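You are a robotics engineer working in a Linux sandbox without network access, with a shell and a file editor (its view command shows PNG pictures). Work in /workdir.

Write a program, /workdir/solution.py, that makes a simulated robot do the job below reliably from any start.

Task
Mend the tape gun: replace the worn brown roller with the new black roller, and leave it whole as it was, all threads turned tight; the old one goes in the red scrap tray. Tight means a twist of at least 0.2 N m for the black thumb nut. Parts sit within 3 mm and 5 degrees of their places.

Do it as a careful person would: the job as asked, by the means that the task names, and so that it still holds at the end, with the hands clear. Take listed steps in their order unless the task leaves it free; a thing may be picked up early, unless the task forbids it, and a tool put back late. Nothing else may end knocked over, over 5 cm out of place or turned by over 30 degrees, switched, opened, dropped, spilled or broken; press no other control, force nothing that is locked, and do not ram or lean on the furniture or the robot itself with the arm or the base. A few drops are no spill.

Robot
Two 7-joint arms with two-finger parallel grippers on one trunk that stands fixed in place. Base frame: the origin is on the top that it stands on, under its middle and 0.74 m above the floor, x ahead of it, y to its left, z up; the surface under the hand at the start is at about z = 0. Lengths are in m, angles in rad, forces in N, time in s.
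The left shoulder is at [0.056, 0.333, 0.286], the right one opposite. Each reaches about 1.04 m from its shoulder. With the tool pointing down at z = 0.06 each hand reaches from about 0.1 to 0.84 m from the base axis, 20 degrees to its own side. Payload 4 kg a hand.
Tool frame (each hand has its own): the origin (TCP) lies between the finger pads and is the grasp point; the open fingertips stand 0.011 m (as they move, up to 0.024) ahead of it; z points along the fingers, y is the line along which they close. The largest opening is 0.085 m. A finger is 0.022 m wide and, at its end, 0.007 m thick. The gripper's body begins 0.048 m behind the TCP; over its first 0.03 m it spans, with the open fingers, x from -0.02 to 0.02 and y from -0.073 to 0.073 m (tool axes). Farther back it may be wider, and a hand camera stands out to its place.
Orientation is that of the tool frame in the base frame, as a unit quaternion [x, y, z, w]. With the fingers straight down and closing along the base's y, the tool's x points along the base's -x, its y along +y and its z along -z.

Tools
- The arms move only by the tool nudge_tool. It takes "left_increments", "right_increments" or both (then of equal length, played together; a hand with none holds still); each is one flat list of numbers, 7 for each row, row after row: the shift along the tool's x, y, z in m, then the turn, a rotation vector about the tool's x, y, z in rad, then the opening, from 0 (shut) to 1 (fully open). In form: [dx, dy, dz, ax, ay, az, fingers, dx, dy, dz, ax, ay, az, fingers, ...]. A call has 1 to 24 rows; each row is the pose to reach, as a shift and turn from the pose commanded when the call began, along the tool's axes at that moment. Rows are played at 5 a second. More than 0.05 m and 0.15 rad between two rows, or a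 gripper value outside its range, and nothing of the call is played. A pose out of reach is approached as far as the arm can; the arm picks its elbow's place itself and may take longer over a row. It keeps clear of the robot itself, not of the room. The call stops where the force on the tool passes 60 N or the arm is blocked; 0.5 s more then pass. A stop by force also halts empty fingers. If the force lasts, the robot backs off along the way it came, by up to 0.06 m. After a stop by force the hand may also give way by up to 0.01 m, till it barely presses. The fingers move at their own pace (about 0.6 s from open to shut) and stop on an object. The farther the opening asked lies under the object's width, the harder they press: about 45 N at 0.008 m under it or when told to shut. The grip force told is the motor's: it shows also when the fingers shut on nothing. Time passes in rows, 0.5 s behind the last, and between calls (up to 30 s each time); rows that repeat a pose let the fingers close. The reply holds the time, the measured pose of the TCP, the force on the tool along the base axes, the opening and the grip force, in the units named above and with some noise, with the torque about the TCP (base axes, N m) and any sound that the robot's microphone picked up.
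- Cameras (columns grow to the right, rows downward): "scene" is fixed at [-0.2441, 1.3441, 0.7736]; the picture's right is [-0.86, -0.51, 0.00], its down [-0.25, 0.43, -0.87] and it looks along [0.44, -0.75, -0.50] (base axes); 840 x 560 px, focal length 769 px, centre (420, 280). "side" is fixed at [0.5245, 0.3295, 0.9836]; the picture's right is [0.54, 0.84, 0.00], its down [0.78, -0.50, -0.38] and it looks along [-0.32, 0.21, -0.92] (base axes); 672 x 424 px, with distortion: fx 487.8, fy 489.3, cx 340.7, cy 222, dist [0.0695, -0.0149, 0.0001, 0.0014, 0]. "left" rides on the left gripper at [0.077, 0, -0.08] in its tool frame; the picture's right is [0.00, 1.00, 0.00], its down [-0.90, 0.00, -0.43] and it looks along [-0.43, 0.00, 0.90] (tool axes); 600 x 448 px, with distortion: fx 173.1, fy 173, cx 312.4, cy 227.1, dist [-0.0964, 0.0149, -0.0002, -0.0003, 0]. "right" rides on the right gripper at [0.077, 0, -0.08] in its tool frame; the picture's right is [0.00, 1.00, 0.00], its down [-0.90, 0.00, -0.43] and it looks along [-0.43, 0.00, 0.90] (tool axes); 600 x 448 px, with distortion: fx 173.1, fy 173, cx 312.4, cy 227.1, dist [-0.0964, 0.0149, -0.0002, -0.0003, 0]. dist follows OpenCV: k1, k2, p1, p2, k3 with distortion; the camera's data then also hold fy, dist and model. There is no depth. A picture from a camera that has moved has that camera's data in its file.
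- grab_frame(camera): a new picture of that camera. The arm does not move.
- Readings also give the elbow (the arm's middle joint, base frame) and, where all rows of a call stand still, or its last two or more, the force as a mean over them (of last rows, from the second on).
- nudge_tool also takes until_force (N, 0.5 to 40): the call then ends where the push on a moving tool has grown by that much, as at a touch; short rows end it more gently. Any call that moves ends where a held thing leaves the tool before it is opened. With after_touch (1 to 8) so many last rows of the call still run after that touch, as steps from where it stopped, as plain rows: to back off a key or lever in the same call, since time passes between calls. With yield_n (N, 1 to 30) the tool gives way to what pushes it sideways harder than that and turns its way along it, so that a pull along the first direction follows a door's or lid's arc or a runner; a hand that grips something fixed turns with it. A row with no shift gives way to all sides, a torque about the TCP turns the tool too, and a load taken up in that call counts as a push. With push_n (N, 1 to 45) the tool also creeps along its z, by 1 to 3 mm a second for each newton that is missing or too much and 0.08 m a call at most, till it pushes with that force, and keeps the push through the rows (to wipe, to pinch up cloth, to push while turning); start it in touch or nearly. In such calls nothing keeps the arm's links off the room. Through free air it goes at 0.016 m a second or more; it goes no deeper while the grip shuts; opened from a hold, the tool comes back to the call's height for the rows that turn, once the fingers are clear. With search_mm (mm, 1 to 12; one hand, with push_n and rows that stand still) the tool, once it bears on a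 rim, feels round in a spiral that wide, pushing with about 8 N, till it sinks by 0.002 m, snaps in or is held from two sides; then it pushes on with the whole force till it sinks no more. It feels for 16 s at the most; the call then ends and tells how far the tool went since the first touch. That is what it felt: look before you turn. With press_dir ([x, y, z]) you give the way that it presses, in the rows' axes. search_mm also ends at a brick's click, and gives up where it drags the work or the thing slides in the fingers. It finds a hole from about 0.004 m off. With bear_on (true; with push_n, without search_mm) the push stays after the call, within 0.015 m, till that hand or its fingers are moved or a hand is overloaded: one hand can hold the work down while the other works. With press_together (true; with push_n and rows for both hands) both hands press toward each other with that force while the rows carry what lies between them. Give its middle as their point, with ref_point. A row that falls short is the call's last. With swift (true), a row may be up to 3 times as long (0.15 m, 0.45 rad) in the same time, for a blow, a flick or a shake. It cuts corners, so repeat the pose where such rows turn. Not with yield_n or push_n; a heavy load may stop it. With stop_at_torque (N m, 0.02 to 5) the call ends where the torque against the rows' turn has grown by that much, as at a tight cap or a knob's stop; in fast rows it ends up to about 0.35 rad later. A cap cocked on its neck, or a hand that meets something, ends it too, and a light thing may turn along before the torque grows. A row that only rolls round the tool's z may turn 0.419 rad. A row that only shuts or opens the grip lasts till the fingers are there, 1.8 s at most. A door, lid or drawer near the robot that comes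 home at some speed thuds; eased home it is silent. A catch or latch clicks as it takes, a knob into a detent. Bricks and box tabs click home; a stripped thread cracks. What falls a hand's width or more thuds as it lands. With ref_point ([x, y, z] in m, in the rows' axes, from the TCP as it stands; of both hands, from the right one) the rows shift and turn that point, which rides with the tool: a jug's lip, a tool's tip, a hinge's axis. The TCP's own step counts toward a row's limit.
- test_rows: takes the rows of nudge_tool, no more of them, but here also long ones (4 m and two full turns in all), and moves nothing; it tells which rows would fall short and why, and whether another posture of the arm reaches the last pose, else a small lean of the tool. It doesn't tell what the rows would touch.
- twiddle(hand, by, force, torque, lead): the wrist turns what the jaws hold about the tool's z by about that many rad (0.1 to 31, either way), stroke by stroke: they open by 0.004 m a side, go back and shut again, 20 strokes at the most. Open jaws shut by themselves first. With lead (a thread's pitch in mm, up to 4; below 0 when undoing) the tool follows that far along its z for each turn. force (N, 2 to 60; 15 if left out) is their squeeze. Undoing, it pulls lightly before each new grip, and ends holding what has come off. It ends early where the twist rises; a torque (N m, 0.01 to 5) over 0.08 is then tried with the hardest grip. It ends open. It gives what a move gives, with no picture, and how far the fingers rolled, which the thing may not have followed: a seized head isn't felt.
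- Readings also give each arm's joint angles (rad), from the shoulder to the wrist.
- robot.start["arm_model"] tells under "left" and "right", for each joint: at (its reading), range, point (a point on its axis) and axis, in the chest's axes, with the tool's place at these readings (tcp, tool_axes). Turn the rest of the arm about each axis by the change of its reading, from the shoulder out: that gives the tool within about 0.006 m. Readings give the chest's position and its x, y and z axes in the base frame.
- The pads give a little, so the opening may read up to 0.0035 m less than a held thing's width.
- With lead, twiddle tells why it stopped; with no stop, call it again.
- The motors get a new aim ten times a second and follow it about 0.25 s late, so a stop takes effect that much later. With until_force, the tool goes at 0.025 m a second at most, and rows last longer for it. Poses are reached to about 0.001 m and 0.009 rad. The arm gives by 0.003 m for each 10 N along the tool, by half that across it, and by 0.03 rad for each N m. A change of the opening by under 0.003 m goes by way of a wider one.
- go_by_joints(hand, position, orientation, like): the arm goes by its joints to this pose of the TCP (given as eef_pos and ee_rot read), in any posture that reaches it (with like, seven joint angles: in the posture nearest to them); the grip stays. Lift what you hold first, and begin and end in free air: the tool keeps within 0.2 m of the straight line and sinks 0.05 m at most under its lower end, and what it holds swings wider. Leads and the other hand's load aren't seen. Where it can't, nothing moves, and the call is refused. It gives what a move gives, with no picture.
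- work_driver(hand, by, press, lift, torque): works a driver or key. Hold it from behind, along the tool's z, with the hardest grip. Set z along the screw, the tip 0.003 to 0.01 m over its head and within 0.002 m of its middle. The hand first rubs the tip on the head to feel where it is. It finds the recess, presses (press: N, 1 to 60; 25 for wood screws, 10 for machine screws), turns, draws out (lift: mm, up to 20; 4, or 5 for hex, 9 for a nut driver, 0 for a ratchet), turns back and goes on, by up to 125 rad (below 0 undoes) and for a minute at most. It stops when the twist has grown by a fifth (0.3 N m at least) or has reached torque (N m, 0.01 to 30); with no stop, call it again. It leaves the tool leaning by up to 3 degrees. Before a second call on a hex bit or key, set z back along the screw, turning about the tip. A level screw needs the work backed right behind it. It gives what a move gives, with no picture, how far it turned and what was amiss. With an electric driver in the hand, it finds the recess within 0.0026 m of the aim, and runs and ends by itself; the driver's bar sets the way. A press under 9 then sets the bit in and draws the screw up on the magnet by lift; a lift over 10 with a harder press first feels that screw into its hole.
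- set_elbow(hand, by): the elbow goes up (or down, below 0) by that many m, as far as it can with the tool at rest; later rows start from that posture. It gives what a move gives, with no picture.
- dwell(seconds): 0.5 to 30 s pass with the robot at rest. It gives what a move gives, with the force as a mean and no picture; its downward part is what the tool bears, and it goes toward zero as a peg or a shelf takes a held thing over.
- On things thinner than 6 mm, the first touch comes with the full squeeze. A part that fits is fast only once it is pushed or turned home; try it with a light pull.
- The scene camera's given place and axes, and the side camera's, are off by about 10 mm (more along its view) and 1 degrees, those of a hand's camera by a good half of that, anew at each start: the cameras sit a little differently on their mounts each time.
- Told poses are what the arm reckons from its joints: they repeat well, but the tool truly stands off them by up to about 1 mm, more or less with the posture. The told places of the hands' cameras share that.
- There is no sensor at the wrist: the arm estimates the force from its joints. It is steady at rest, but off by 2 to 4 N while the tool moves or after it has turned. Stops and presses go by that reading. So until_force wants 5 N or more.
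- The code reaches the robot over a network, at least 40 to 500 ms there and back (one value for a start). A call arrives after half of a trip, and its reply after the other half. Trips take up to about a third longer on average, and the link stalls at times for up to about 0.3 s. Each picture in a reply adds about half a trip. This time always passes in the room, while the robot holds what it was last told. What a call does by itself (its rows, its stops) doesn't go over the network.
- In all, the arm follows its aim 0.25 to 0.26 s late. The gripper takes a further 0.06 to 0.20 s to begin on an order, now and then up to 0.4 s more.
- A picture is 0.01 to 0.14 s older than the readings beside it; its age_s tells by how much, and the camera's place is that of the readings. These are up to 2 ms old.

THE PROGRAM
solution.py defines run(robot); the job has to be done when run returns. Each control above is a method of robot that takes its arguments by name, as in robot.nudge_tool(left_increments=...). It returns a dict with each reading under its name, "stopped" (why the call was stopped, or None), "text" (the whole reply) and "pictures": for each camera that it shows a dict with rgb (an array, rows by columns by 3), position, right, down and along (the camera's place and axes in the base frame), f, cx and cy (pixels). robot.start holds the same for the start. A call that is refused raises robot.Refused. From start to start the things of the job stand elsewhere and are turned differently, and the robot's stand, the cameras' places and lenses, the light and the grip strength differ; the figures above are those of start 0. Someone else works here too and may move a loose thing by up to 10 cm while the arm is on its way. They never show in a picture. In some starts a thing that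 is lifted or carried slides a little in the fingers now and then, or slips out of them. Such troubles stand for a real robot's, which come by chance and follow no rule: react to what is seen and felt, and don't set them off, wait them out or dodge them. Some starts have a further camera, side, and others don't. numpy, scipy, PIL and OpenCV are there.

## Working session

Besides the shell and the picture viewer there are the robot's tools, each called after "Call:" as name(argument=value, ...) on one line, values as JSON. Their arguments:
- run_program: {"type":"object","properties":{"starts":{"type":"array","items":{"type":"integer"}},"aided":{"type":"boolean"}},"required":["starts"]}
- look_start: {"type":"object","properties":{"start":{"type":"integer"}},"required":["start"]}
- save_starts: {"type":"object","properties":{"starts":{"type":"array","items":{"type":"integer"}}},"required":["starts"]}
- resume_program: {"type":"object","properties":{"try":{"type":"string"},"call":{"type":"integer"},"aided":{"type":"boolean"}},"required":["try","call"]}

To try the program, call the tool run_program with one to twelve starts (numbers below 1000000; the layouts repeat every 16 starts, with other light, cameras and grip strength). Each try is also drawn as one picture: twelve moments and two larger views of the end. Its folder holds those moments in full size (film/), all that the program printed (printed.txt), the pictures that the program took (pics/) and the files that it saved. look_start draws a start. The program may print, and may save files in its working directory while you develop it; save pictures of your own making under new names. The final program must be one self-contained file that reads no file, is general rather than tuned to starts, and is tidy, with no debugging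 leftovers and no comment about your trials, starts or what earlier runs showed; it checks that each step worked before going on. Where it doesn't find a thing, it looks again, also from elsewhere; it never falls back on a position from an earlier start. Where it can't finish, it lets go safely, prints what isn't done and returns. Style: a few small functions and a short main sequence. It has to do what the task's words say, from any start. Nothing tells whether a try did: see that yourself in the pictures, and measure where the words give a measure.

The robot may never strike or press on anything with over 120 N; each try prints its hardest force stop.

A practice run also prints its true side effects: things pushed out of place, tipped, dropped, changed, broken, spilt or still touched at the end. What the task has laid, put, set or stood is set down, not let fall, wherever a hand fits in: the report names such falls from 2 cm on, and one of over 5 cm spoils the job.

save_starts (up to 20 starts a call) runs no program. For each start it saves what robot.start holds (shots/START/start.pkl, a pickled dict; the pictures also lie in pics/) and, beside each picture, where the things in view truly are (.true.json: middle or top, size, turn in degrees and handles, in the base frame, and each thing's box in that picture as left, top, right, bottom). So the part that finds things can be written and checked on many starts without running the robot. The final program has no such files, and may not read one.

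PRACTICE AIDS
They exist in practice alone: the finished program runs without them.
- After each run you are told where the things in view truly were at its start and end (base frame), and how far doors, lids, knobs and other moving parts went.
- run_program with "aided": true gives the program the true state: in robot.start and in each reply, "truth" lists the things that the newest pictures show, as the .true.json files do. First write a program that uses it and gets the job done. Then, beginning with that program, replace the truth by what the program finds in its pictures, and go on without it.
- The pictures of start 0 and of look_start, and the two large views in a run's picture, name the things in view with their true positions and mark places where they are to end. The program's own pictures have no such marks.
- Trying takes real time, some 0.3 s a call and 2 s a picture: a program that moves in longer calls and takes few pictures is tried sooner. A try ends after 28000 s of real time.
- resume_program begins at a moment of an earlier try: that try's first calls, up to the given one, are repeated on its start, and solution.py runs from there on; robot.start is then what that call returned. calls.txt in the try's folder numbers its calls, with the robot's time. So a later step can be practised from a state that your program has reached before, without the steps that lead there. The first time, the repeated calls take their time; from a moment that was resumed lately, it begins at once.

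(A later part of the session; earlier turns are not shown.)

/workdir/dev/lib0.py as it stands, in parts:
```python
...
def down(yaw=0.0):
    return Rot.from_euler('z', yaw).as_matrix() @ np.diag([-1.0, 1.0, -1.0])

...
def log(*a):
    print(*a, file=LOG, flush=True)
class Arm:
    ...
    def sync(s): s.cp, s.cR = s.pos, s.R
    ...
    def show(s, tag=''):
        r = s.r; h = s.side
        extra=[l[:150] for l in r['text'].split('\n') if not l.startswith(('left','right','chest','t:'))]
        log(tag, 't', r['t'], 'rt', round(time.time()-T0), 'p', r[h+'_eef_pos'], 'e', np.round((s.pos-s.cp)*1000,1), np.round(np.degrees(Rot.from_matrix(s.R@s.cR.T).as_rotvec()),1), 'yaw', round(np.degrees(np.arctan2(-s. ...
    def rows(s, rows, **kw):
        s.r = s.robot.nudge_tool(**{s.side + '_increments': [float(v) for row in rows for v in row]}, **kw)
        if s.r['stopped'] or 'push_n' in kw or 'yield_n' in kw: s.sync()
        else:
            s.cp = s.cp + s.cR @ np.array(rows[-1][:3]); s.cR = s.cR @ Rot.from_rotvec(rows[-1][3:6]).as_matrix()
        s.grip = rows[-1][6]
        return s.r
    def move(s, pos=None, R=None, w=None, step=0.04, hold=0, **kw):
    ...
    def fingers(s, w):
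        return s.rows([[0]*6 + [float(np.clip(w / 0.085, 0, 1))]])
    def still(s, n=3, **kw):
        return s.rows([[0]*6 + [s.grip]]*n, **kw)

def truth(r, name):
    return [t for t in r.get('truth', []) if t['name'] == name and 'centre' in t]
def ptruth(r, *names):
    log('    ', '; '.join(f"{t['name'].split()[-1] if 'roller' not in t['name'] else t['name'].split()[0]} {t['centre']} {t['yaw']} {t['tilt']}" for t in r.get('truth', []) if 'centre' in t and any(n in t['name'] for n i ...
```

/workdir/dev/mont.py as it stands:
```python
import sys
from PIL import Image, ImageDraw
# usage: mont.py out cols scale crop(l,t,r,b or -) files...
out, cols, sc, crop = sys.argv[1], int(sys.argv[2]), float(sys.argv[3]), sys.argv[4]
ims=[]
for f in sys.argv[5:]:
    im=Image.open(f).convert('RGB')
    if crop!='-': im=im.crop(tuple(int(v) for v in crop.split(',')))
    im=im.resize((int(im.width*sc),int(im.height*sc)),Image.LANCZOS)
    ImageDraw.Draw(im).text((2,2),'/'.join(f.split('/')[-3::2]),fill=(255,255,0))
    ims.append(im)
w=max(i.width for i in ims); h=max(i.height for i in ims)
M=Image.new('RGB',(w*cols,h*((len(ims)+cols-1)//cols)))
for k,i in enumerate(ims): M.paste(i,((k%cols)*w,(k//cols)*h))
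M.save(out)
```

```bash
cd /workdir; python3 - <<'EOF'
import re
s=open('dev/lib0.py').read()
s=s.replace("""        s.grip = rows[-1][6]
""","""        if np.linalg.norm(s.pos-s.cp)>0.004:
            s.show('SHORT'); log(s.r['text']); s.sync(); raise RuntimeError('short')
        s.grip = rows[-1][6]
""")
s+='''
def gunframe(r):
    n=[np.array(t['centre']) for t in truth(r,'black thumb nut')]
    n.sort(key=lambda p:p[1]); d=n[1]-n[0]
    yaw=np.arctan2(-d[0],d[1]); o=(n[0]+n[1])/2; o[2]=0
    Rz=Rot.from_euler('z',yaw).as_matrix()
    return (lambda *p: o+Rz@np.array(p,float)), yaw
'''
open('dev/lib0.py','w').write(s)
EOF
cat > dev/e6.py <<'EOF'
def run(robot):
    L = Arm(robot, 'right')
    G,yaw=gunframe(robot.start)
    S = 0.415
    R = down(yaw-np.pi/2 - 2*S); R0=down(yaw-np.pi/2)
    for p in ([0.1,0.3,0.08],[0.3,0.5,0.08],[0.3,0.1,0.08],[0.2,-0.3,0.05],[0.05,0.03,0.08]):
        r=robot.test_rows(right_increments=[*(L.R.T@(np.array(p)+[0,0,0.1]-L.pos)),0,0,0.5,1, *(L.R.T@(np.array(p)-L.pos)),0,0,0.5,1]); log(p,{k:v for k,v in r.items() if k!='truth'})
    for y,spot in ((0.042,G(0.0,-0.12,0)),(-0.042,G(-0.06,-0.12,0))):
        L.move(G(0,y,0.2),R,w=0.034); L.move(G(0,y,0.1)); L.move(G(0,y,0.085),step=0.005,until_force=6); L.fingers(0.031)
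        for i in range(12):
            c, o = 0.022/0.085, 0.031/0.085
            st = [[0,0,0,0,0,0,c]] + [[0,0,0,0,0,-S*k,c] for k in (1,2,3,4)] + [[0,0,0,0,0,-4*S,o]] + [[0,0,0,0,0,-S*k,o] for k in (3,2,1,0)]
            L.rows(st*2+[[0,0,-0.0005,0,0,0,o]])
            if L.r['stopped']: break
        L.show('st'); ptruth(L.r,'nut','orange tape')
        L.move(G(0,y,0.091), R0); L.fingers(0.02); L.show('grip')
        L.move(G(0,y,0.105), step=0.004, until_force=6); L.show('lift'); ptruth(L.r,'nut')
        robot.grab_frame(camera='right')
        L.move(G(0,y,0.11)); L.move(spot+[0,0,0.11]); L.move(spot+[0,0,0.035]); L.move(spot+[0,0,0.02],step=0.001,until_force=5); L.show('down'); ptruth(L.r,'nut')
        L.fingers(0.035); L.move(spot+[0,0,0.11]); robot.grab_frame(camera='right')
    L.move(G(0,0,0.11),w=0.085); robot.grab_frame(camera='right'); robot.grab_frame(camera='scene')
    L.move(G(0,0,0.11),w=0.02); L.move(G(0,0,0.086),step=0.005,until_force=6); L.fingers(0); L.show('rib')
    L.move(G(0,0,0.105), step=0.003, until_force=8); L.show('lift'); ptruth(L.r)
    L.move(G(0,0,0.12)); robot.grab_frame(camera='right')
    spot=G(0.17,-0.17,0)
    L.move(spot+[0,0,0.12]); L.move(spot+[0,0,0.035]); L.move(spot+[0,0,0.02],step=0.001,until_force=5); L.show('down'); ptruth(L.r,'cover')
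    L.fingers(0.035); L.move(spot+[0,0,0.12],w=0.085); robot.grab_frame(camera='right')
    L.move(G(0,0,0.12));L.move(G(-0.01,-0.06,0.09)); robot.grab_frame(camera='right'); robot.grab_frame(camera='scene')
    L.move(G(0.05,0,0.09),down(yaw)); robot.grab_frame(camera='right'); L.show()
    L.move(G(-0.05,0,0.09),down(yaw)); robot.grab_frame(camera='right'); L.show()
    L.move(G(0,0,0.12),R0)
EOF
cat dev/lib0.py dev/e6.py > solution.py
```

```text
(no output)
```

Call:
run_program(starts=[13,11,15], aided=true)

```text
start 13: the program ran to its end; ended at 246 s after 83 calls; force stops 1, the hardest at 86 N; side effects: none; picture: runs/007_start13/film.png
truly, at the start (base frame, m): orange tape gun middle [0.285, 0.073, 0.036], turned -4.0 degrees; new black roller middle [0.323, 0.405, 0.023], turned -39.0 degrees; blue guard middle [0.216, 0.114, 0.029], turned -4.0 degrees; orange side cover middle [0.22, 0.107, 0.063], turned -4.0 degrees; black thumb nut middle [0.234, 0.148, 0.065], turned -4.0 degrees; black thumb nut middle [0.228, 0.064, 0.065], turned -4.0 degrees; worn brown roller middle [0.205, 0.106, 0.027], turned -4.0 degrees; red scrap tray top [0.291, -0.146, 0.004], turned -109.0 degrees; tape gun leaflet middle [0.563, 0.02, 0.133], turned -88.0 degrees; red scrap tray middle [0.291, -0.146, 0.011], turned -109.0 degrees; green spares tray middle [0.249, 0.274, 0.011], turned -87.0 degrees
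truly, at the end (base frame, m): orange tape gun middle [0.222, 0.002, 0.047], turned 1.0 degrees; new black roller middle [0.323, 0.405, 0.023], turned -39.0 degrees; blue guard middle [0.149, 0.035, 0.036], turned 1.0 degrees; orange side cover middle [0.154, 0.033, 0.07], turned 1.0 degrees; black thumb nut middle [0.223, -0.015, 0.007], turned 18.0 degrees; black thumb nut middle [0.165, -0.008, 0.078], turned -2.0 degrees; worn brown roller middle [0.14, 0.026, 0.034], turned -1.0 degrees; red scrap tray top [0.291, -0.146, 0.004], turned -109.0 degrees; green spares tray middle [0.249, 0.274, 0.011], turned -87.0 degrees; red scrap tray middle [0.291, -0.146, 0.011], turned -109.0 degrees; tape gun leaflet middle [0.563, 0.02, 0.133], turned -88.0 degrees

start 11: the program ran to its end; ended at 240 s after 83 calls; force stops 0; side effects: none; picture: runs/007_start11/film.png
truly, at the start (base frame, m): orange tape gun middle [0.269, 0.093, 0.036], turned -1.0 degrees; new black roller middle [0.189, 0.244, 0.023], turned -141.0 degrees; blue guard middle [0.197, 0.129, 0.029], turned -1.0 degrees; orange side cover middle [0.202, 0.123, 0.063], turned -1.0 degrees; black thumb nut middle [0.213, 0.165, 0.065], turned -1.0 degrees; black thumb nut middle [0.212, 0.081, 0.065], turned -1.0 degrees; worn brown roller middle [0.187, 0.121, 0.027], turned -1.0 degrees; red scrap tray top [0.288, -0.147, 0.004], turned -58.0 degrees; red scrap tray middle [0.288, -0.147, 0.011], turned -58.0 degrees; tape gun leaflet middle [0.591, 0.179, 0.133], turned -79.0 degrees; green spares tray middle [0.307, 0.296, 0.011], turned -98.0 degrees
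truly, at the end (base frame, m): orange tape gun middle [0.269, 0.097, 0.036], turned 1.0 degrees; new black roller middle [0.189, 0.244, 0.023], turned -141.0 degrees; blue guard middle [0.197, 0.132, 0.029], turned 1.0 degrees; orange side cover middle [0.37, -0.047, 0.008], turned -1.0 degrees; black thumb nut middle [0.211, 0.002, 0.007], turned 22.0 degrees; black thumb nut middle [0.151, 0.004, 0.007], turned 22.0 degrees; worn brown roller middle [0.187, 0.123, 0.027], turned 1.0 degrees; red scrap tray top [0.288, -0.147, 0.004], turned -58.0 degrees; green spares tray middle [0.307, 0.296, 0.011], turned -98.0 degrees; red scrap tray middle [0.288, -0.147, 0.011], turned -58.0 degrees; tape gun leaflet middle [0.591, 0.179, 0.133], turned -79.0 degrees

start 15: the program ran to its end; ended at 244 s after 83 calls; force stops 0; side effects: none; picture: runs/007_start15/film.png
truly, at the start (base frame, m): orange tape gun middle [0.311, 0.188, 0.036], turned 4.0 degrees; new black roller middle [0.405, 0.431, 0.023], turned 70.0 degrees; blue guard middle [0.236, 0.218, 0.029], turned 4.0 degrees; orange side cover middle [0.242, 0.212, 0.063], turned 4.0 degrees; black thumb nut middle [0.25, 0.255, 0.065], turned 4.0 degrees; black thumb nut middle [0.256, 0.171, 0.065], turned 4.0 degrees; worn brown roller middle [0.227, 0.209, 0.027], turned 4.0 degrees; red scrap tray top [0.232, -0.037, 0.004], turned -108.0 degrees; tape gun leaflet middle [0.555, 0.146, 0.133], turned -93.0 degrees; green spares tray middle [0.233, 0.396, 0.011], turned -98.0 degrees; red scrap tray middle [0.232, -0.037, 0.011], turned -108.0 degrees
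truly, at the end (base frame, m): orange tape gun middle [0.312, 0.19, 0.036], turned 6.0 degrees; new black roller middle [0.405, 0.431, 0.023], turned 70.0 degrees; blue guard middle [0.237, 0.219, 0.029], turned 5.0 degrees; orange side cover middle [0.423, 0.056, 0.008], turned 4.0 degrees; black thumb nut middle [0.261, 0.094, 0.007], turned 28.0 degrees; black thumb nut middle [0.202, 0.088, 0.007], turned 27.0 degrees; worn brown roller middle [0.227, 0.209, 0.027], turned 6.0 degrees; red scrap tray top [0.232, -0.037, 0.004], turned -108.0 degrees; green spares tray middle [0.233, 0.396, 0.011], turned -98.0 degrees; red scrap tray middle [0.232, -0.037, 0.011], turned -108.0 degrees; tape gun leaflet middle [0.558, 0.146, 0.133], turned -92.0 degrees
```

```bash
cd /workdir; ls runs; d=$(ls -d runs/*start13 | tail -1); cat $d/log.txt; ls $d/pics/*.png; tail -qn1 runs/*start1[15]/log.txt
```

```text
002_start1
003_start1
004_start1
005_start1
006_start1
007_start11
007_start13
007_start15
[0.1, 0.3, 0.08] {'stopped': None, 'text': 'right hand would fall short: row 1, 2 (row 1: the arm would meet the other arm; short by 0.164 m and 0.157 rad; no clear posture reaches the last pose from here)', 'right hand would fall short': 'row 1, 2 (row 1: the arm would meet the other arm; short by 0.164 m and 0.157 rad; no clear posture reaches the last pose from here)', 'pictures': {}}
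[0.3, 0.5, 0.08] {'stopped': None, 'text': 'right hand would fall short: row 1, 2 (row 1: the arm would meet the other arm; short by 0.308 m and 0.244 rad; no clear posture reaches the last pose from here)', 'right hand would fall short': 'row 1, 2 (row 1: the arm would meet the other arm; short by 0.308 m and 0.244 rad; no clear posture reaches the last pose from here)', 'pictures': {}}
[0.3, 0.1, 0.08] {'stopped': None, 'text': 'every row is in reach', 'every row is in reach': '', 'pictures': {}}
[0.2, -0.3, 0.05] {'stopped': None, 'text': 'right hand would fall short: row 1, 2 (row 1: joint 4 at its end (1 is at the shoulder); short by 0.017 m and 0.017 rad; no clear posture reaches the last pose from here; it does with the tool turned by [-0.454, 0.244, 0.0] rad about the base axes)', 'right hand would fall short': 'row 1, 2 (row 1: joint 4 at its end (1 is at the shoulder); short by 0.017 m and 0.017 rad; no clear posture reaches the last pose from here; it does with the tool turned by [-0.454, 0.244, 0.0] rad about the base axes)', 'pictures': {}}
[0.05, 0.03, 0.08] {'stopped': None, 'text': "right hand would fall short: row 2 (row 2: the arm would meet the robot's body; short by 0.035 m and 0.0 rad; no clear posture reaches the last pose from here)", 'right hand would fall short': "row 2 (row 2: the arm would meet the robot's body; short by 0.035 m and 0.0 rad; no clear posture reaches the last pose from here)", 'pictures': {}}
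st t 98.4 rt 242 p [0.234, 0.1481, 0.0907] e [ 0.   0.2 -0.3] [ 0.   0.  -0.1] yaw -141.7 F [-1.1, -0.6, -1.4] Tz 0.04 w 0.0308 g 0.0 j7 -0.545 
     gun [0.29, 0.076, 0.036] 0.0 0; nut [0.234, 0.147, 0.071] 20.0 0; nut [0.234, 0.063, 0.065] 0.0 0
grip t 101.2 rt 249 p [0.234, 0.1475, 0.0911] e [ 0.  -0.4  0.1] [-0.  -0.2 -0.2] yaw -94.3 F [0.9, -0.7, -0.8] Tz 0.1 w 0.0239 g 17.0 j7 0.119 
lift t 102.7 rt 252 p [0.2343, 0.1476, 0.1052] e [ 0.3 -0.3  0.2] [ 0.1 -0.1 -0.2] yaw -94.3 F [-2.2, 0.5, 1.1] Tz -0.28 w 0.0239 g 16.9 j7 0.124 
     nut [0.234, 0.147, 0.086] 19.0 0; nut [0.234, 0.063, 0.065] 0.0 0
down t 109.7 rt 269 p [0.2225, -0.0137, 0.0263] e [0. 0. 0.] [0. 0. 0.] yaw -94.3 F [0.2, 2.1, 0.5] Tz -0.05 w 0.0239 g 15.9 j7 0.136 ["stopped in row 13 (right hand): the force on the tool changed by as much as was asked; the commanded pose now lies on the row's line, as far along as "]
     nut [0.222, -0.014, 0.007] 19.0 0; nut [0.234, 0.063, 0.065] 0.0 0
st t 204.0 rt 400 p [0.2277, 0.0641, 0.1009] e [ 0.1 -0.1  0.3] [-0.  -0.  -0.1] yaw -141.6 F [0.2, 0.1, -1.1] Tz -0.04 w 0.0308 g 0.2 j7 -0.531 
     gun [0.285, 0.073, 0.036] 0.0 0; nut [0.222, -0.014, 0.007] 19.0 0; nut [0.229, 0.06, 0.065] -2.0 0
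grip t 206.9 rt 403 p [0.2286, 0.064, 0.0908] e [ 0.6 -0.1 -0.2] [-0.   0.   0.2] yaw -93.9 F [-0.8, 1.2, -1.4] Tz -0.05 w 0.0259 g 25.3 j7 0.117 
lift t 208.8 rt 407 p [0.2279, 0.0638, 0.1001] e [0. 0. 0.] [0. 0. 0.] yaw -94.0 F [1.3, -1.4, -1.4] Tz -0.04 w 0.0259 g 25.9 j7 0.129 ["stopped in row 4 (right hand): the force on the tool changed by as much as was asked; the commanded pose now lies on the row's line, as far along as t"]
     nut [0.222, -0.014, 0.007] 19.0 0; nut [0.227, 0.06, 0.075] -3.0 4
down t 213.6 rt 424 p [0.1635, -0.0049, 0.0943] e [0. 0. 0.] [0. 0. 0.] yaw -94.5 F [-1.5, -0.7, -3.0] Tz -0.14 w 0.0259 g 24.9 j7 -0.077 ['stops so far: 1, the hardest at 86 N', "stopped in row 4 (right hand): the force on the tool changed by as much as was asked; the commanded pose now lies on the row's line, as far along as t"]
     nut [0.223, -0.015, 0.007] 18.0 7; nut [0.164, -0.009, 0.076] -2.0 7
rib t 221.8 rt 440 p [0.2312, 0.1074, 0.0854] e [ 0.2  1.4 -0.6] [ 0.1 -0.1  0. ] yaw -94.5 F [-1.8, 2.1, 1.3] Tz 0.0 w 0.0 g 32.7 j7 0.031 ['stops so far: 1, the hardest at 86 N']
lift t 223.8 rt 442 p [0.2318, 0.1077, 0.1056] e [0.8 1.7 0.6] [ 0.2 -0.2  0. ] yaw -94.5 F [1.2, -2.7, -1.9] Tz -0.3 w 0.0 g 32.8 j7 0.045 ['stops so far: 1, the hardest at 86 N']
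     gun [0.222, 0.002, 0.047] 1.0 7; new [0.323, 0.405, 0.023] -39.0 0; guard [0.149, 0.035, 0.036] 1.0 7; cover [0.154, 0.033, 0.07] 1.0 7; nut [0.223, -0.015, 0.007] 18.0 7; nut [0.165, -0.008, 0.078] -2.0 7; worn [0.14, 0.026, 0.034] -1.0 7
down t 231.7 rt 454 p [0.3891, -0.0739, 0.024] e [0. 0. 0.] [0. 0. 0.] yaw -94.5 F [1.7, -0.4, -0.5] Tz -0.02 w 0.0 g 33.0 j7 0.49 ['stops so far: 1, the hardest at 86 N', "stopped in row 14 (right hand): the force on the tool changed by as much as was asked; the commanded pose now lies on the row's line, as far along as "]
     cover [0.154, 0.033, 0.07] 1.0 7
 t 240.8 rt 470 p [0.2814, 0.102, 0.0902] e [ 0.5 -0.4  0.2] [-0.1  0.2 -0. ] yaw -4.1 F [-2.1, 0.5, 0.1] Tz -0.31 w 0.0851 g 0.0 j7 1.45 ['stops so far: 1, the hardest at 86 N']
 t 242.2 rt 473 p [0.1814, 0.109, 0.0905] e [ 0.3 -0.6  0.5] [-0.1 -0.1 -0.2] yaw -4.2 F [-1.8, 1.5, -1.4] Tz -0.18 w 0.0851 g 0.1 j7 1.22 ['stops so far: 1, the hardest at 86 N']
runs/007_start13/pics/000_left.png
runs/007_start13/pics/000_right.png
runs/007_start13/pics/000_scene.png
runs/007_start13/pics/000_side.png
runs/007_start13/pics/038_right.png
runs/007_start13/pics/047_right.png
runs/007_start13/pics/076_right.png
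runs/007_start13/pics/083_right.png
runs/007_start13/pics/085_right.png
runs/007_start13/pics/086_scene.png
runs/007_start13/pics/092_right.png
runs/007_start13/pics/099_right.png
runs/007_start13/pics/102_right.png
runs/007_start13/pics/103_scene.png
runs/007_start13/pics/105_right.png
runs/007_start13/pics/107_right.png
 t 236.8 rt 512 p [0.1624, 0.1226, 0.0902] e [-0.1 -1.   0.2] [ 0.2 -0.3 -0.1] yaw -0.8 F [-0.7, 0.0, -0.7] Tz 0.13 w 0.0852 g 0.1 j7 1.319 
 t 240.8 rt 522 p [0.2023, 0.2084, 0.091] e [-0.8 -1.   1. ] [ 0.1 -0.1 -0.2] yaw 3.9 F [1.3, 1.7, -0.9] Tz -0.34 w 0.0852 g 0.1 j7 1.723 
```

```bash
cd /workdir; ls runs/007_start11/pics/*.png runs/007_start15/pics/*.png | tr '\n' ' '; d=runs/007_start11/pics; python3 dev/mont.py v/a.png 3 2.4 190,100,450,340 $(ls $d/*_right.png | tail -10 | sed -n '1,2p;4,10p')
```

```text
runs/007_start11/pics/000_left.png runs/007_start11/pics/000_right.png runs/007_start11/pics/000_scene.png runs/007_start11/pics/000_side.png runs/007_start11/pics/038_right.png runs/007_start11/pics/047_right.png runs/007_start11/pics/076_right.png runs/007_start11/pics/083_right.png runs/007_start11/pics/085_right.png runs/007_start11/pics/086_scene.png runs/007_start11/pics/092_right.png runs/007_start11/pics/099_right.png runs/007_start11/pics/102_right.png runs/007_start11/pics/103_scene.png runs/007_start11/pics/105_right.png runs/007_start11/pics/107_right.png runs/007_start15/pics/000_left.png runs/007_start15/pics/000_right.png runs/007_start15/pics/000_scene.png runs/007_start15/pics/000_side.png runs/007_start15/pics/038_right.png runs/007_start15/pics/047_right.png runs/007_start15/pics/076_right.png runs/007_start15/pics/083_right.png runs/007_start15/pics/085_right.png runs/007_start15/pics/086_scene.png runs/007_start15/pics/092_right.png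 runs/007_start15/pics/099_right.png runs/007_start15/pics/102_right.png runs/007_start15/pics/103_scene.png runs/007_start15/pics/105_right.png runs/007_start15/pics/107_right.png 
```

View /workdir/v/a.png

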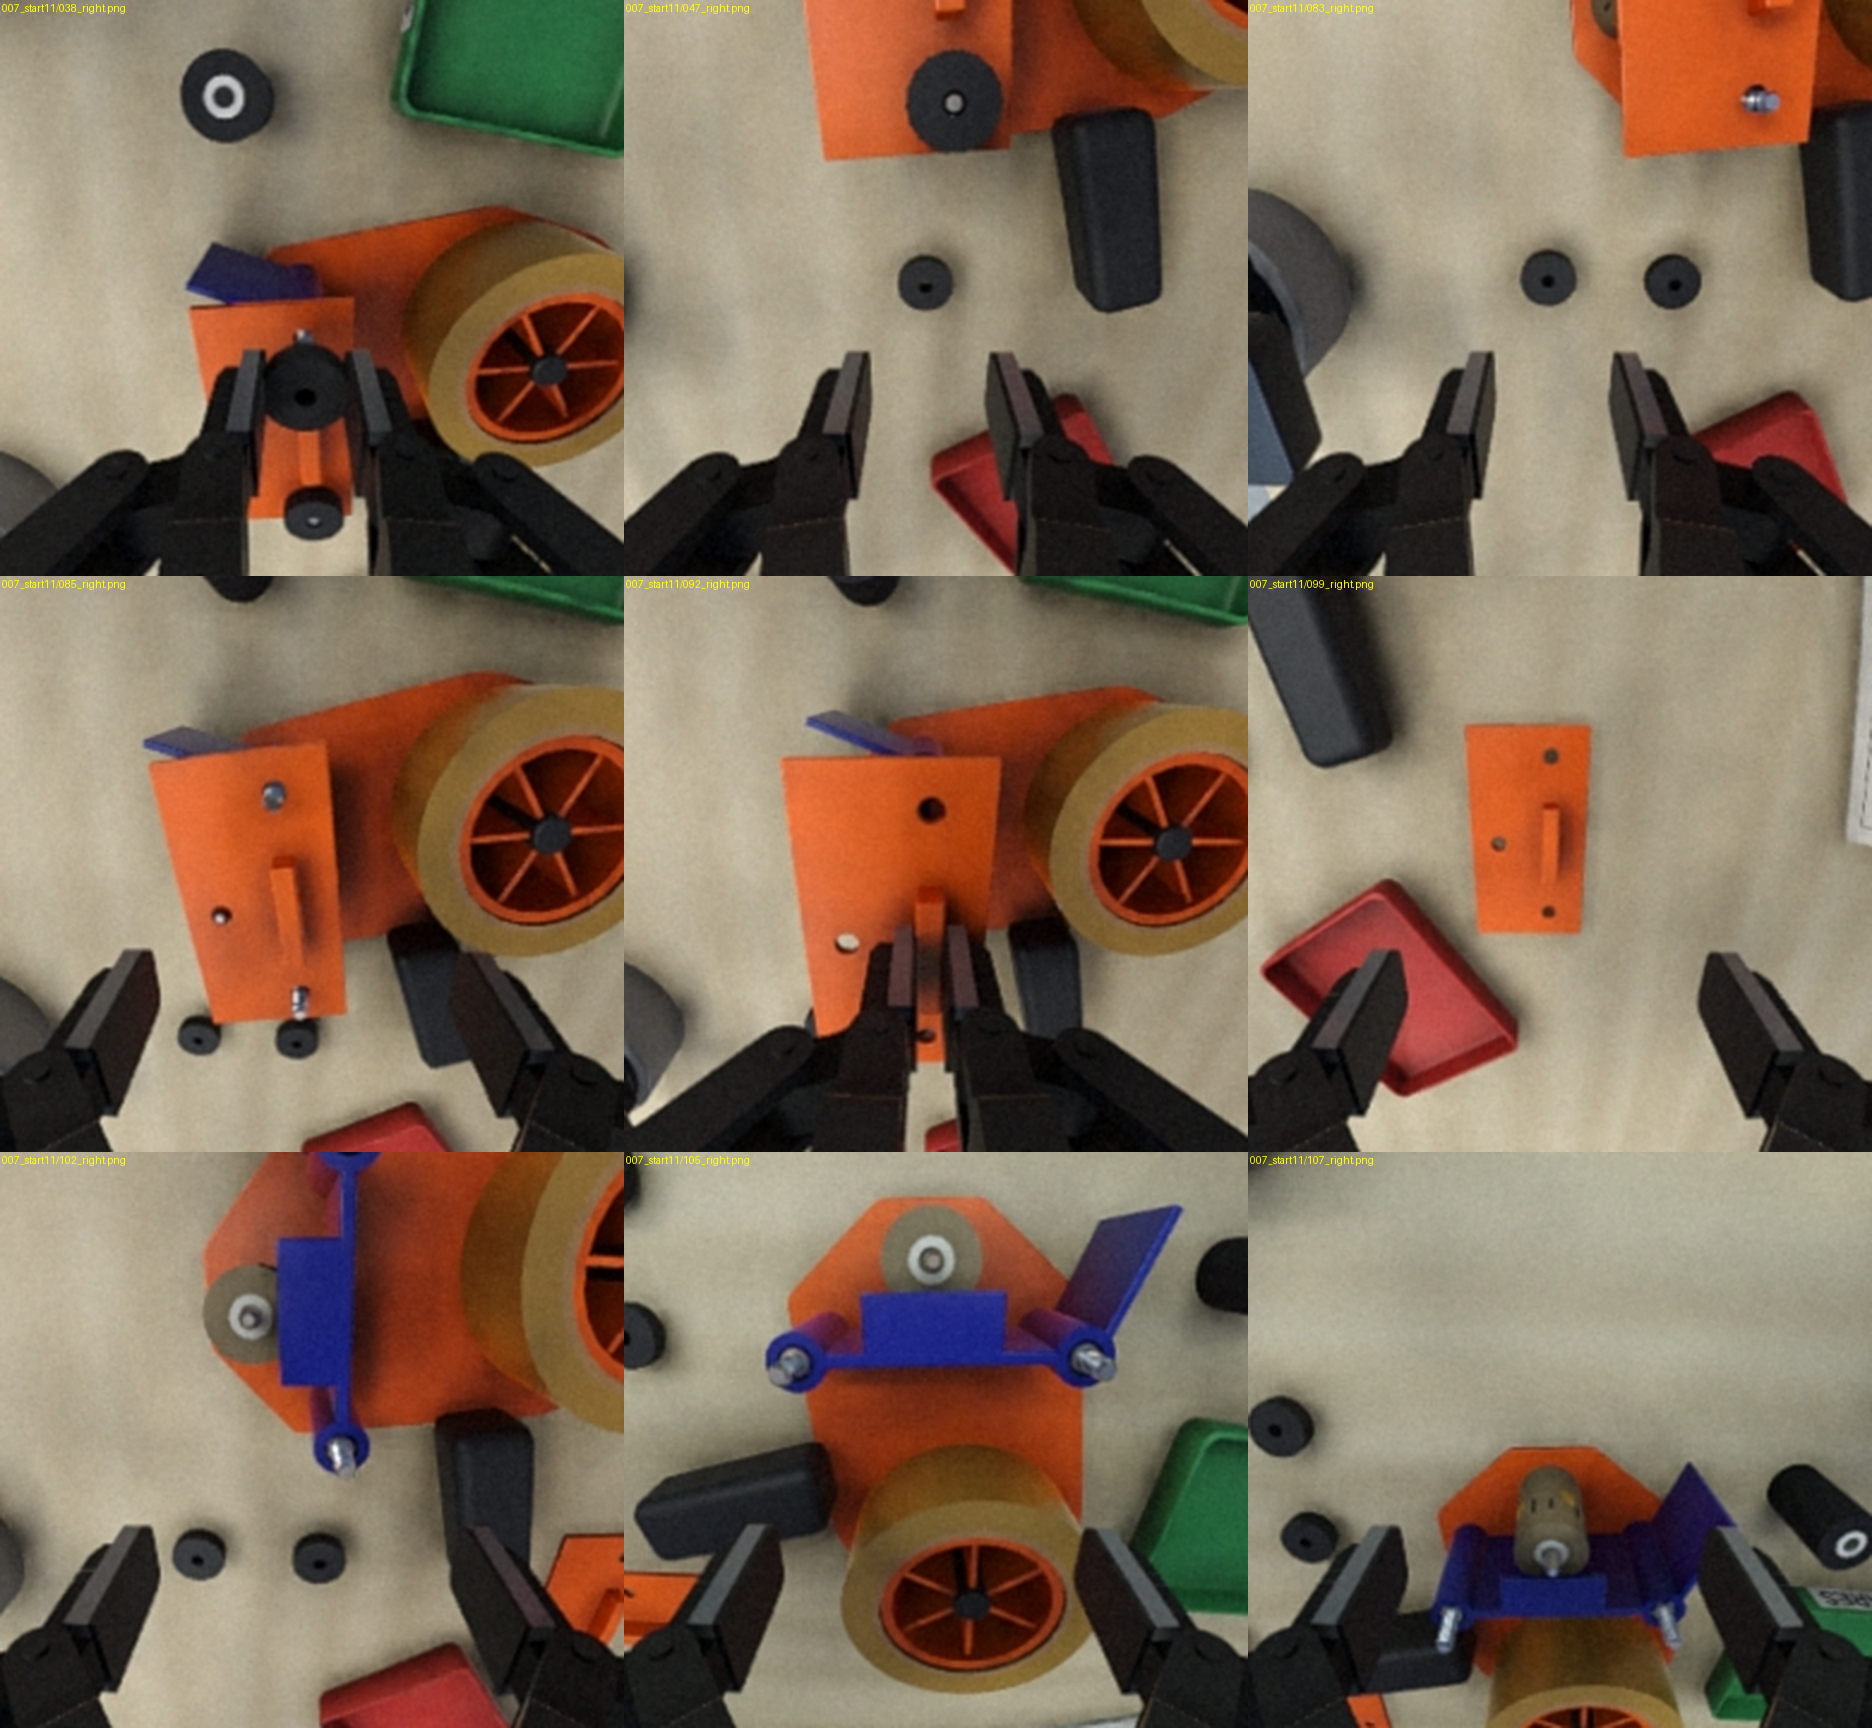

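```bash
cd /workdir; cat > dev/geo.py <<'EOF'
import json,glob,numpy as np
from scipy.optimize import least_squares
D=[]
for i in range(16):
    seen={}
    for f in glob.glob(f'shots/{i}/pics/*.true.json'):
        for t in json.load(open(f))['things']:
            if 'centre' in t: seen[(t['name'],tuple(t['centre']))]=t
    g=lambda n:sorted([k[1][:2] for k in seen if k[0]==n],key=lambda p:p[1])
    D.append(np.array(g('black thumb nut')+g('worn brown roller')+g('orange side cover')+g('blue guard')+g('orange tape gun')))
def res(x):
    P=np.vstack([[0,-x[0]],[0,x[0]],x[1:9].reshape(4,2)]); out=[]
    for i,d in enumerate(D):
        a=x[9+3*i:12+3*i]; c,s=np.cos(a[2]),np.sin(a[2])
        out.append((P@np.array([[c,s],[-s,c]])+a[:2]-d).ravel())
    return np.concatenate(out)*1000
x0=np.r_[0.042,-0.026,0,-0.011,0,-0.016,0.006,0.056,-0.03,np.concatenate([[*d[:2].mean(0),0] for d in D])]
r=least_squares(res,x0); print(r.x[:9]*1000, r.fun.std())
np.save('dev/gunposes.npy',r.x[9:].reshape(16,3)); print(np.round(r.x[9:].reshape(16,3)*[1,1,57.296],4))
EOF
python3 dev/geo.py; tail -22 runs/007_start11/log.txt | cut -c1-250; tail -4 runs/007_start11/calls.txt
cat > dev/e7.py <<'EOF'
def frame(r):
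    g=truth(r,'orange tape gun')[0]
    return g
def fine(L,p,R=None):
    L.move(p,R)
    for k in range(3):
        e=p-L.pos
        if np.abs(e[:2]).max()<0.00025: break
        L.move(L.cp+e); L.show('  fine %s'%np.round((L.pos-p)*1000,1))
def run(robot):
    L = Arm(robot, 'right')
    yaw=np.radians(0.8); Rz=Rot.from_euler('z',yaw).as_matrix(); o=np.array([0.2127,0.1255,0])
    G=lambda *p:o+Rz@np.array(p,float)
    up=lambda z:np.array([0,0,z])
    pic=lambda:robot.grab_frame(camera='right')
    R0=down(yaw-np.pi/2); R1=down(yaw)
    L.move(G(-0.015,-0.002,0.11),R1,w=0.05); pic(); fine(L,G(-0.015,-0.002,0.085)); L.move(L.cp+up(-0.017),step=0.004,until_force=6); L.show('at guard'); pg=L.pos
    L.fingers(0.03); L.show('grip'); ptruth(L.r); pic()
    L.move(L.cp+up(0.075),step=0.005,until_force=8); L.show('lift'); ptruth(L.r); pic()
    spot=G(0.22,-0.06,0)
    L.move(L.cp+up(0.015)); L.move(spot+up(0.158)); pic(); L.move(spot+up(0.072)); L.move(spot+up(0.06),step=0.001,until_force=5); L.show('down'); ptruth(L.r,'guard')
    L.fingers(0.05); L.move(spot+up(0.12)); pic(); ptruth(L.r,'guard')
    # old roller
    L.move(G(0.03,0,0.11),w=0.085); pic(); robot.grab_frame(camera='scene')
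    L.move(G(-0.026,-0.002,0.11),R0,w=0.04); pic(); fine(L,G(-0.026,-0.002,0.085)); L.move(L.cp+up(-0.03),step=0.005,until_force=6); L.show('at roller'); pr=L.pos
    L.fingers(0.02); L.show('grip'); pic()
    L.move(L.cp+up(0.075),step=0.005,until_force=8); L.show('lift'); ptruth(L.r); pic()
    t=np.array([0.288,-0.147,0]); L.move(t+up(0.14)); L.move(t+up(0.063)); L.move(t+up(0.05),step=0.001,until_force=5); L.show('down'); L.fingers(0.045); L.move(t+up(0.12)); pic()
    n=np.array([0.189,0.244,0]); L.move(G(-0.026,-0.03,0.11)); pic(); L.move(n+up(0.11)); pic(); L.move(n+up(0.08)); L.move(n+up(0.051),step=0.005,until_force=6); L.fingers(0.02); L.show('grip'); L.move(n+up(0.135)); pic()
    L.move(G(-0.026,-0.002,0.135)); fine(L,np.r_[pr[:2],0.115]); pic(); ptruth(L.r)
    L.move(L.cp+up(-0.063),step=0.003,until_force=5); L.show('insert'); ptruth(L.r)
    if L.pos[2]>0.06:
        L.still(3,push_n=8,search_mm=3); L.show('search'); ptruth(L.r); log(L.r['text'])
    pic()
EOF
cat dev/lib0.py dev/e7.py > solution.py
```

```text
[ 42.03329919 -25.97790396  -2.08558551 -10.98498906  -0.15820451
 -16.06686575   6.46365881  56.14225914 -29.11734758] 0.21654353326518208
[[ 2.19800e-01  5.06600e-01  6.61770e+00]
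 [ 2.79000e-01  2.99000e-01  4.02000e-02]
 [ 1.36300e-01  1.11200e-01 -4.52200e+00]
 [ 2.29600e-01  2.61200e-01 -4.58290e+00]
 [ 2.64700e-01 -7.65000e-02 -1.01402e+01]
 [ 1.77300e-01  2.70000e-01  4.60400e-01]
 [ 3.30600e-01  2.25300e-01 -3.75617e+01]
 [ 1.80700e-01  2.05000e-01 -4.94190e+00]
 [ 1.90300e-01  3.03600e-01  7.15100e-01]
 [ 1.63000e-01  1.13700e-01 -9.32320e+00]
 [ 2.30000e-01  4.97800e-01  1.40030e+00]
 [ 2.12900e-01  1.22800e-01 -5.87600e-01]
 [ 3.00800e-01  2.72600e-01 -5.22474e+01]
 [ 2.31100e-01  1.06200e-01 -4.21270e+00]
 [ 1.64000e-01  1.64200e-01 -7.14000e-02]
 [ 2.52800e-01  2.12900e-01  4.17780e+00]]
[0.05, 0.03, 0.08] {'stopped': None, 'text': "right hand would fall short: row 2 (row 2: the arm would meet the robot's body; short by 0.035 m and 0.0 rad; no clear posture reaches the last pose from here)", 'right hand would fall short': "row 2 (row
st t 94.8 rt 232 p [0.213, 0.1656, 0.0919] e [0.  0.6 0.9] [ 0.2  0.2 -0.1] yaw -138.3 F [-0.5, -0.8, -0.5] Tz -0.09 w 0.0309 g 0.0 j7 -0.445 
     gun [0.273, 0.096, 0.036] 3.0 0; nut [0.214, 0.165, 0.071] 25.0 0; nut [0.218, 0.081, 0.065] 3.0 0
grip t 97.6 rt 239 p [0.2132, 0.1652, 0.0913] e [0.2 0.2 0.3] [-0.  -0.  -0.1] yaw -90.8 F [0.5, -2.3, -1.3] Tz 0.04 w 0.024 g 15.3 j7 0.218 
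lift t 99.0 rt 242 p [0.2133, 0.1647, 0.1052] e [ 0.3 -0.3  0.2] [-0.  -0.2 -0.1] yaw -90.8 F [0.8, -1.0, 0.1] Tz -0.09 w 0.024 g 15.5 j7 0.22 
     nut [0.213, 0.164, 0.086] 23.0 0; nut [0.218, 0.081, 0.065] 3.0 0
down t 105.4 rt 257 p [0.2108, 0.0024, 0.0267] e [0. 0. 0.] [0. 0. 0.] yaw -90.8 F [-0.4, -0.8, 3.3] Tz -0.05 w 0.024 g 15.9 j7 0.298 ["stopped in row 11 (right hand): the force on the tool changed by as much as was asked; the commanded pose now lies
     nut [0.211, 0.002, 0.007] 22.0 0; nut [0.218, 0.081, 0.065] 3.0 0
st t 198.5 rt 447 p [0.2122, 0.0816, 0.0914] e [0.2 0.6 0.4] [ 0.   0.  -0.2] yaw -138.4 F [0.7, 0.3, -0.1] Tz -0.03 w 0.0309 g 0.0 j7 -0.415 
     gun [0.266, 0.1, 0.036] 6.0 0; nut [0.211, 0.002, 0.007] 22.0 0; nut [0.212, 0.082, 0.071] 24.0 0
grip t 201.3 rt 451 p [0.212, 0.0819, 0.0908] e [-0.   0.9 -0.2] [ 0.1 -0.2  0. ] yaw -90.6 F [0.4, -0.2, -1.1] Tz 0.07 w 0.0243 g 15.9 j7 0.227 
lift t 202.7 rt 454 p [0.212, 0.0816, 0.1049] e [-0.   0.6 -0.1] [ 0.1 -0.2  0. ] yaw -90.6 F [-0.7, -0.2, -0.6] Tz -0.03 w 0.0243 g 15.3 j7 0.23 
     nut [0.211, 0.002, 0.007] 22.0 0; nut [0.212, 0.082, 0.086] 24.0 0
down t 208.8 rt 467 p [0.151, 0.0041, 0.0266] e [0. 0. 0.] [0. 0. 0.] yaw -90.6 F [-0.4, -0.9, 1.1] Tz -0.05 w 0.024 g 14.9 j7 0.072 ["stopped in row 11 (right hand): the force on the tool changed by as much as was asked; the commanded pose now lies 
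     nut [0.211, 0.002, 0.007] 22.0 0; nut [0.151, 0.004, 0.007] 22.0 0
rib t 217.6 rt 480 p [0.2129, 0.1231, 0.0859] e [ 0.4  0.1 -0.1] [0.1 0.2 0.2] yaw -90.5 F [-3.6, 2.1, 0.8] Tz -0.1 w 0.0081 g 41.0 j7 0.187 
lift t 219.6 rt 484 p [0.2132, 0.1224, 0.1051] e [ 0.7 -0.6  0.1] [-0.1  0.1 -0. ] yaw -90.6 F [1.2, -0.1, -0.2] Tz -0.01 w 0.0081 g 41.1 j7 0.19 
     gun [0.269, 0.097, 0.036] 1.0 0; new [0.189, 0.244, 0.023] -141.0 0; guard [0.197, 0.132, 0.029] 1.0 0; cover [0.202, 0.124, 0.082] 0.0 0; nut [0.211, 0.002, 0.007] 22.0 0; nut [0.151, 0.004, 0.007] 22.0 0; worn [0.187, 0.123, 0.027] 1.0 0
down t 226.1 rt 495 p [0.3808, -0.0487, 0.0307] e [0. 0. 0.] [0. 0. 0.] yaw -90.6 F [-1.4, 2.2, 0.3] Tz 0.03 w 0.0081 g 40.3 j7 0.679 ["stopped in row 7 (right hand): the force on the tool changed by as much as was asked; the commanded pose now lies 
     cover [0.37, -0.047, 0.008] -1.0 0
 t 235.4 rt 509 p [0.2621, 0.1218, 0.0903] e [-0.4 -0.6  0.3] [ 0.2 -0.1 -0. ] yaw -0.7 F [-0.9, -0.7, -0.1] Tz 0.08 w 0.0852 g 0.0 j7 1.543 
 t 236.8 rt 512 p [0.1624, 0.1226, 0.0902] e [-0.1 -1.   0.2] [ 0.2 -0.3 -0.1] yaw -0.8 F [-0.7, 0.0, -0.7] Tz 0.13 w 0.0852 g 0.1 j7 1.319 
80 235.5 s grab_frame
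81 236.8 s nudge_tool
82 236.9 s grab_frame
83 240.0 s nudge_tool
```

Call:
resume_program(try="007_start11", call=83, aided=true)

```text
start 11: the program crashed; ended at 299 s after 46 calls; force stops 0; side effects: gun roller is still touched; picture: runs/008_start11/film.png
truly, at the start (base frame, m): orange tape gun middle [0.269, 0.093, 0.036], turned -1.0 degrees; new black roller middle [0.189, 0.244, 0.023], turned -141.0 degrees; blue guard middle [0.197, 0.129, 0.029], turned -1.0 degrees; orange side cover middle [0.202, 0.123, 0.063], turned -1.0 degrees; black thumb nut middle [0.213, 0.165, 0.065], turned -1.0 degrees; black thumb nut middle [0.212, 0.081, 0.065], turned -1.0 degrees; worn brown roller middle [0.187, 0.121, 0.027], turned -1.0 degrees; red scrap tray top [0.288, -0.147, 0.004], turned -58.0 degrees; red scrap tray middle [0.288, -0.147, 0.011], turned -58.0 degrees; tape gun leaflet middle [0.591, 0.179, 0.133], turned -79.0 degrees; green spares tray middle [0.307, 0.296, 0.011], turned -98.0 degrees
truly, at the end (base frame, m): orange tape gun middle [0.269, 0.096, 0.036], turned 1.0 degrees; new black roller middle [0.188, 0.244, 0.082], turned -140.0 degrees; blue guard middle [0.434, 0.078, 0.025], turned 1.0 degrees; orange side cover middle [0.37, -0.047, 0.008], turned -1.0 degrees; black thumb nut middle [0.211, 0.002, 0.007], turned 22.0 degrees; black thumb nut middle [0.151, 0.004, 0.007], turned 22.0 degrees; red scrap tray top [0.288, -0.147, 0.004], turned -58.0 degrees; green spares tray middle [0.307, 0.296, 0.011], turned -98.0 degrees; tape gun leaflet middle [0.591, 0.179, 0.133], turned -79.0 degrees; red scrap tray middle [0.288, -0.147, 0.011], turned -58.0 degrees
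Traceback (most recent call last):
  File "solution.py", line 89, in run
    n=np.array([0.189,0.244,0]); L.move(G(-0.026,-0.03,0.11)); pic(); L.move(n+up(0.11)); pic(); L.move(n+up(0.08)); L.move(n+up(0.051),step=0.005,until_force=6); L.fingers(0.02); L.show('grip'); L.move(n+up(0.135)); pic()
                                                                                                                                                                                                    ~~~~~~^^^^^^^^^^^^^
  File "solution.py", line 43, in move
    s.rows(rows, **kw)
    ~~~~~~^^^^^^^^^^^^
  File "solution.py", line 32, in rows
    s.show('SHORT'); log(s.r['text']); s.sync(); raise RuntimeError('short')
                                                 ^^^^^^^^^^^^^^^^^^^^^^^^^^^
RuntimeError: short
```

```bash
cd /workdir; d=$(ls -d runs/* | tail -1); cut -c1-330 $d/log.txt; ls $d/pics/ | grep png | tr '\n' ' '
```

```text
  fine [ 0.5 -0.5 -0.1] t 244.8 rt 399 p [0.1982, 0.1228, 0.0849] e [ 0.9 -0.8 -0.7] [-0.  -0.   0.2] yaw 1.0 F [-1.0, -1.6, 0.0] Tz 0.03 w 0.0504 g 0.1 j7 1.429 
  fine [-0.2 -0.1  0.1] t 245.6 rt 400 p [0.1975, 0.1232, 0.0851] e [ 0.7 -0.9 -0.6] [-0.  -0.   0.2] yaw 1.0 F [-0.9, -1.9, -0.8] Tz 0.02 w 0.0504 g 0.0 j7 1.428 
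at guard t 247.2 rt 402 p [0.1972, 0.1231, 0.0679] e [ 0.4 -1.  -0.8] [-0.1  0.1  0.2] yaw 1.0 F [1.2, 2.1, -0.1] Tz 0.27 w 0.0504 g 0.0 j7 1.41 
grip t 248.2 rt 403 p [0.1974, 0.1233, 0.0687] e [ 0.6 -0.8  0. ] [-0.1 -0.   0.2] yaw 1.0 F [0.6, 2.4, 1.5] Tz 0.25 w 0.0399 g 33.3 j7 1.41 
     gun [0.269, 0.097, 0.036] 1.0 0; new [0.189, 0.244, 0.023] -141.0 0; guard [0.197, 0.132, 0.029] 1.0 0; cover [0.37, -0.047, 0.008] -1.0 0; nut [0.211, 0.002, 0.007] 22.0 0; nut [0.151, 0.004, 0.007] 22.0 0; worn [0.187, 0.123, 0.027] 1.0 0
lift t 252.0 rt 410 p [0.1974, 0.1236, 0.1441] e [ 0.6 -0.5  0.4] [-0.  -0.   0.2] yaw 1.0 F [-1.1, -0.6, -1.1] Tz -0.17 w 0.0399 g 34.4 j7 1.482 
     gun [0.269, 0.096, 0.036] 1.0 0; new [0.189, 0.244, 0.023] -141.0 0; guard [0.196, 0.131, 0.103] 1.0 2; cover [0.37, -0.047, 0.008] -1.0 0; nut [0.211, 0.002, 0.007] 22.0 0; nut [0.151, 0.004, 0.007] 22.0 0; worn [0.186, 0.122, 0.027] 1.0 0
down t 258.7 rt 423 p [0.4344, 0.0694, 0.0671] e [0. 0. 0.] [0. 0. 0.] yaw 1.0 F [0.3, -1.8, 1.2] Tz 0.25 w 0.0399 g 33.8 j7 1.936 ["stopped in row 8 (right hand): the force on the tool changed by as much as was asked; the commanded pose now lies on the row's line, as far along as t"]
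     guard [0.434, 0.077, 0.026] 1.0 1
     guard [0.434, 0.078, 0.025] 1.0 0
  fine [0.3 0.4 1.5] t 267.7 rt 437 p [0.187, 0.1235, 0.0865] e [-0.4  0.   0.7] [-0.4  0.2  0. ] yaw -89.2 F [-0.7, -0.4, 1.0] Tz -0.15 w 0.0408 g 0.0 j7 0.133 
  fine [-0.2 -0.5 -1.1] t 268.6 rt 438 p [0.1865, 0.1226, 0.0839] e [-0.6 -0.5 -0.4] [-0.4  0.2  0. ] yaw -89.2 F [0.5, -1.1, 1.3] Tz -0.24 w 0.0408 g 0.1 j7 0.131 
  fine [ 0.4  0.1 -0.1] t 269.4 rt 439 p [0.1871, 0.1232, 0.0849] e [-0.2 -0.4 -0.5] [-0.4  0.2  0. ] yaw -89.2 F [1.6, -1.7, 1.3] Tz -0.29 w 0.0408 g 0.0 j7 0.133 
at roller t 271.4 rt 442 p [0.1868, 0.1231, 0.055] e [-0.5 -0.5 -0.4] [-0.4  0.2  0. ] yaw -89.2 F [-0.4, 1.5, 2.8] Tz 0.25 w 0.0408 g 0.1 j7 0.119 
grip t 272.8 rt 443 p [0.1868, 0.1232, 0.0553] e [-0.5 -0.4 -0.1] [-0.4  0.2  0. ] yaw -89.2 F [-0.3, 1.5, 3.1] Tz 0.19 w 0.0279 g 32.7 j7 0.119 
lift t 276.8 rt 450 p [0.1869, 0.1234, 0.13] e [-0.4 -0.2 -0.4] [-0.4  0.2  0. ] yaw -89.2 F [-1.2, 1.6, -1.6] Tz -0.17 w 0.0279 g 32.1 j7 0.161 
     gun [0.269, 0.096, 0.036] 1.0 0; new [0.189, 0.244, 0.023] -141.0 0; guard [0.434, 0.078, 0.025] 1.0 0; cover [0.37, -0.047, 0.008] -1.0 0; nut [0.211, 0.002, 0.007] 22.0 0; nut [0.151, 0.004, 0.007] 22.0 0; worn [0.187, 0.122, 0.101] 1.0 0
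down t 283.5 rt 463 p [0.2878, -0.1474, 0.0556] e [0. 0. 0.] [0. 0. 0.] yaw -89.2 F [1.3, -0.6, -1.8] Tz 0.06 w 0.0279 g 32.1 j7 0.714 ["stopped in row 12 (right hand): the force on the tool changed by as much as was asked; the commanded pose now lies on the row's line, as far along as "]
grip t 297.3 rt 479 p [0.1889, 0.2435, 0.0513] e [-0.1 -0.5  0.3] [-0.  -0.  -0.2] yaw -89.4 F [1.9, 2.5, 0.2] Tz 0.23 w 0.0276 g 32.1 j7 -0.511 
SHORT t 298.5 rt 480 p [0.1886, 0.2433, 0.1093] e [ -0.4  -0.7 -25.7] [-0.1  0.1 -0.2] yaw -89.4 F [-0.1, 0.9, -1.0] Tz 0.05 w 0.0276 g 32.7 j7 -0.492 
t: 298.5
left_eef_pos: [0.4728, 0.412, 0.3297]
left_ee_rot: [0.0, 1.0, 0.001, 0.001]
left_contact_force: [1.2, 1.0, 1.2]
left_wrist_torque: [-0.13, 0.04, 0.17]
left_width: 0.0852
left_gripper_force: 0.1
left_joint angles: [0.572, 0.4, 1.145, 1.499, -0.365, 1.475, -2.564]
left_elbow: [0.2071, 0.2462, 0.6709]
right_eef_pos: [0.1886, 0.2433, 0.1093]
right_ee_rot: [0.703, 0.711, -0.005, 0.001]
right_contact_force: [-0.1, 0.9, -1.0]
right_wrist_torque: [-0.16, 0.03, 0.05]
right_width: 0.0276
right_gripper_force: 32.7
right_joint angles: [0.86, 1.408, -1.689, 1.196, 1.454, 1.745, -0.492]
right_elbow: [0.34, -0.0239, 0.3601]
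right hand out of reach, approached as far as the arm can: row 3 (row 3: the arm would meet the other arm; short by 0.026 m and 0.0 rad)
right joints allow a turn about the tool's z of: [1.396, -3.491]
chest position: [-0.0, 0.0002, 0.2857]
chest axes: [[1.0, 0.0, 0.0], [0.0, 1.0, 0.0], [0.0, 0.0, 1.0]]
113_right.png 119_right.png 121_right.png 125_right.png 130_right.png 132_right.png 133_scene.png 135_right.png 142_right.png 145_right.png 151_right.png 153_right.png 156_right.png 
```

```bash
cd /workdir; d=runs/008_start11/pics; python3 dev/mont.py v/a.png 3 2.2 190,100,450,340 $d/{121,130,132,135,145,156}_right.png; python3 dev/mont.py v/b.png 2 5 330,270,490,400 $d/133_scene.png runs/007_start11/pics/103_scene.png; grep -ho '"f".*"model"' shots/*/pics/000_left.json shots/*/pics/000_right.json | sort | uniq -c
```

```text
     32 "f": 173.1, "cx": 312.4, "cy": 227.1, "fy": 173.0, "dist": [-0.0964, 0.0149, -0.0002, -0.0003, 0], "model"
```

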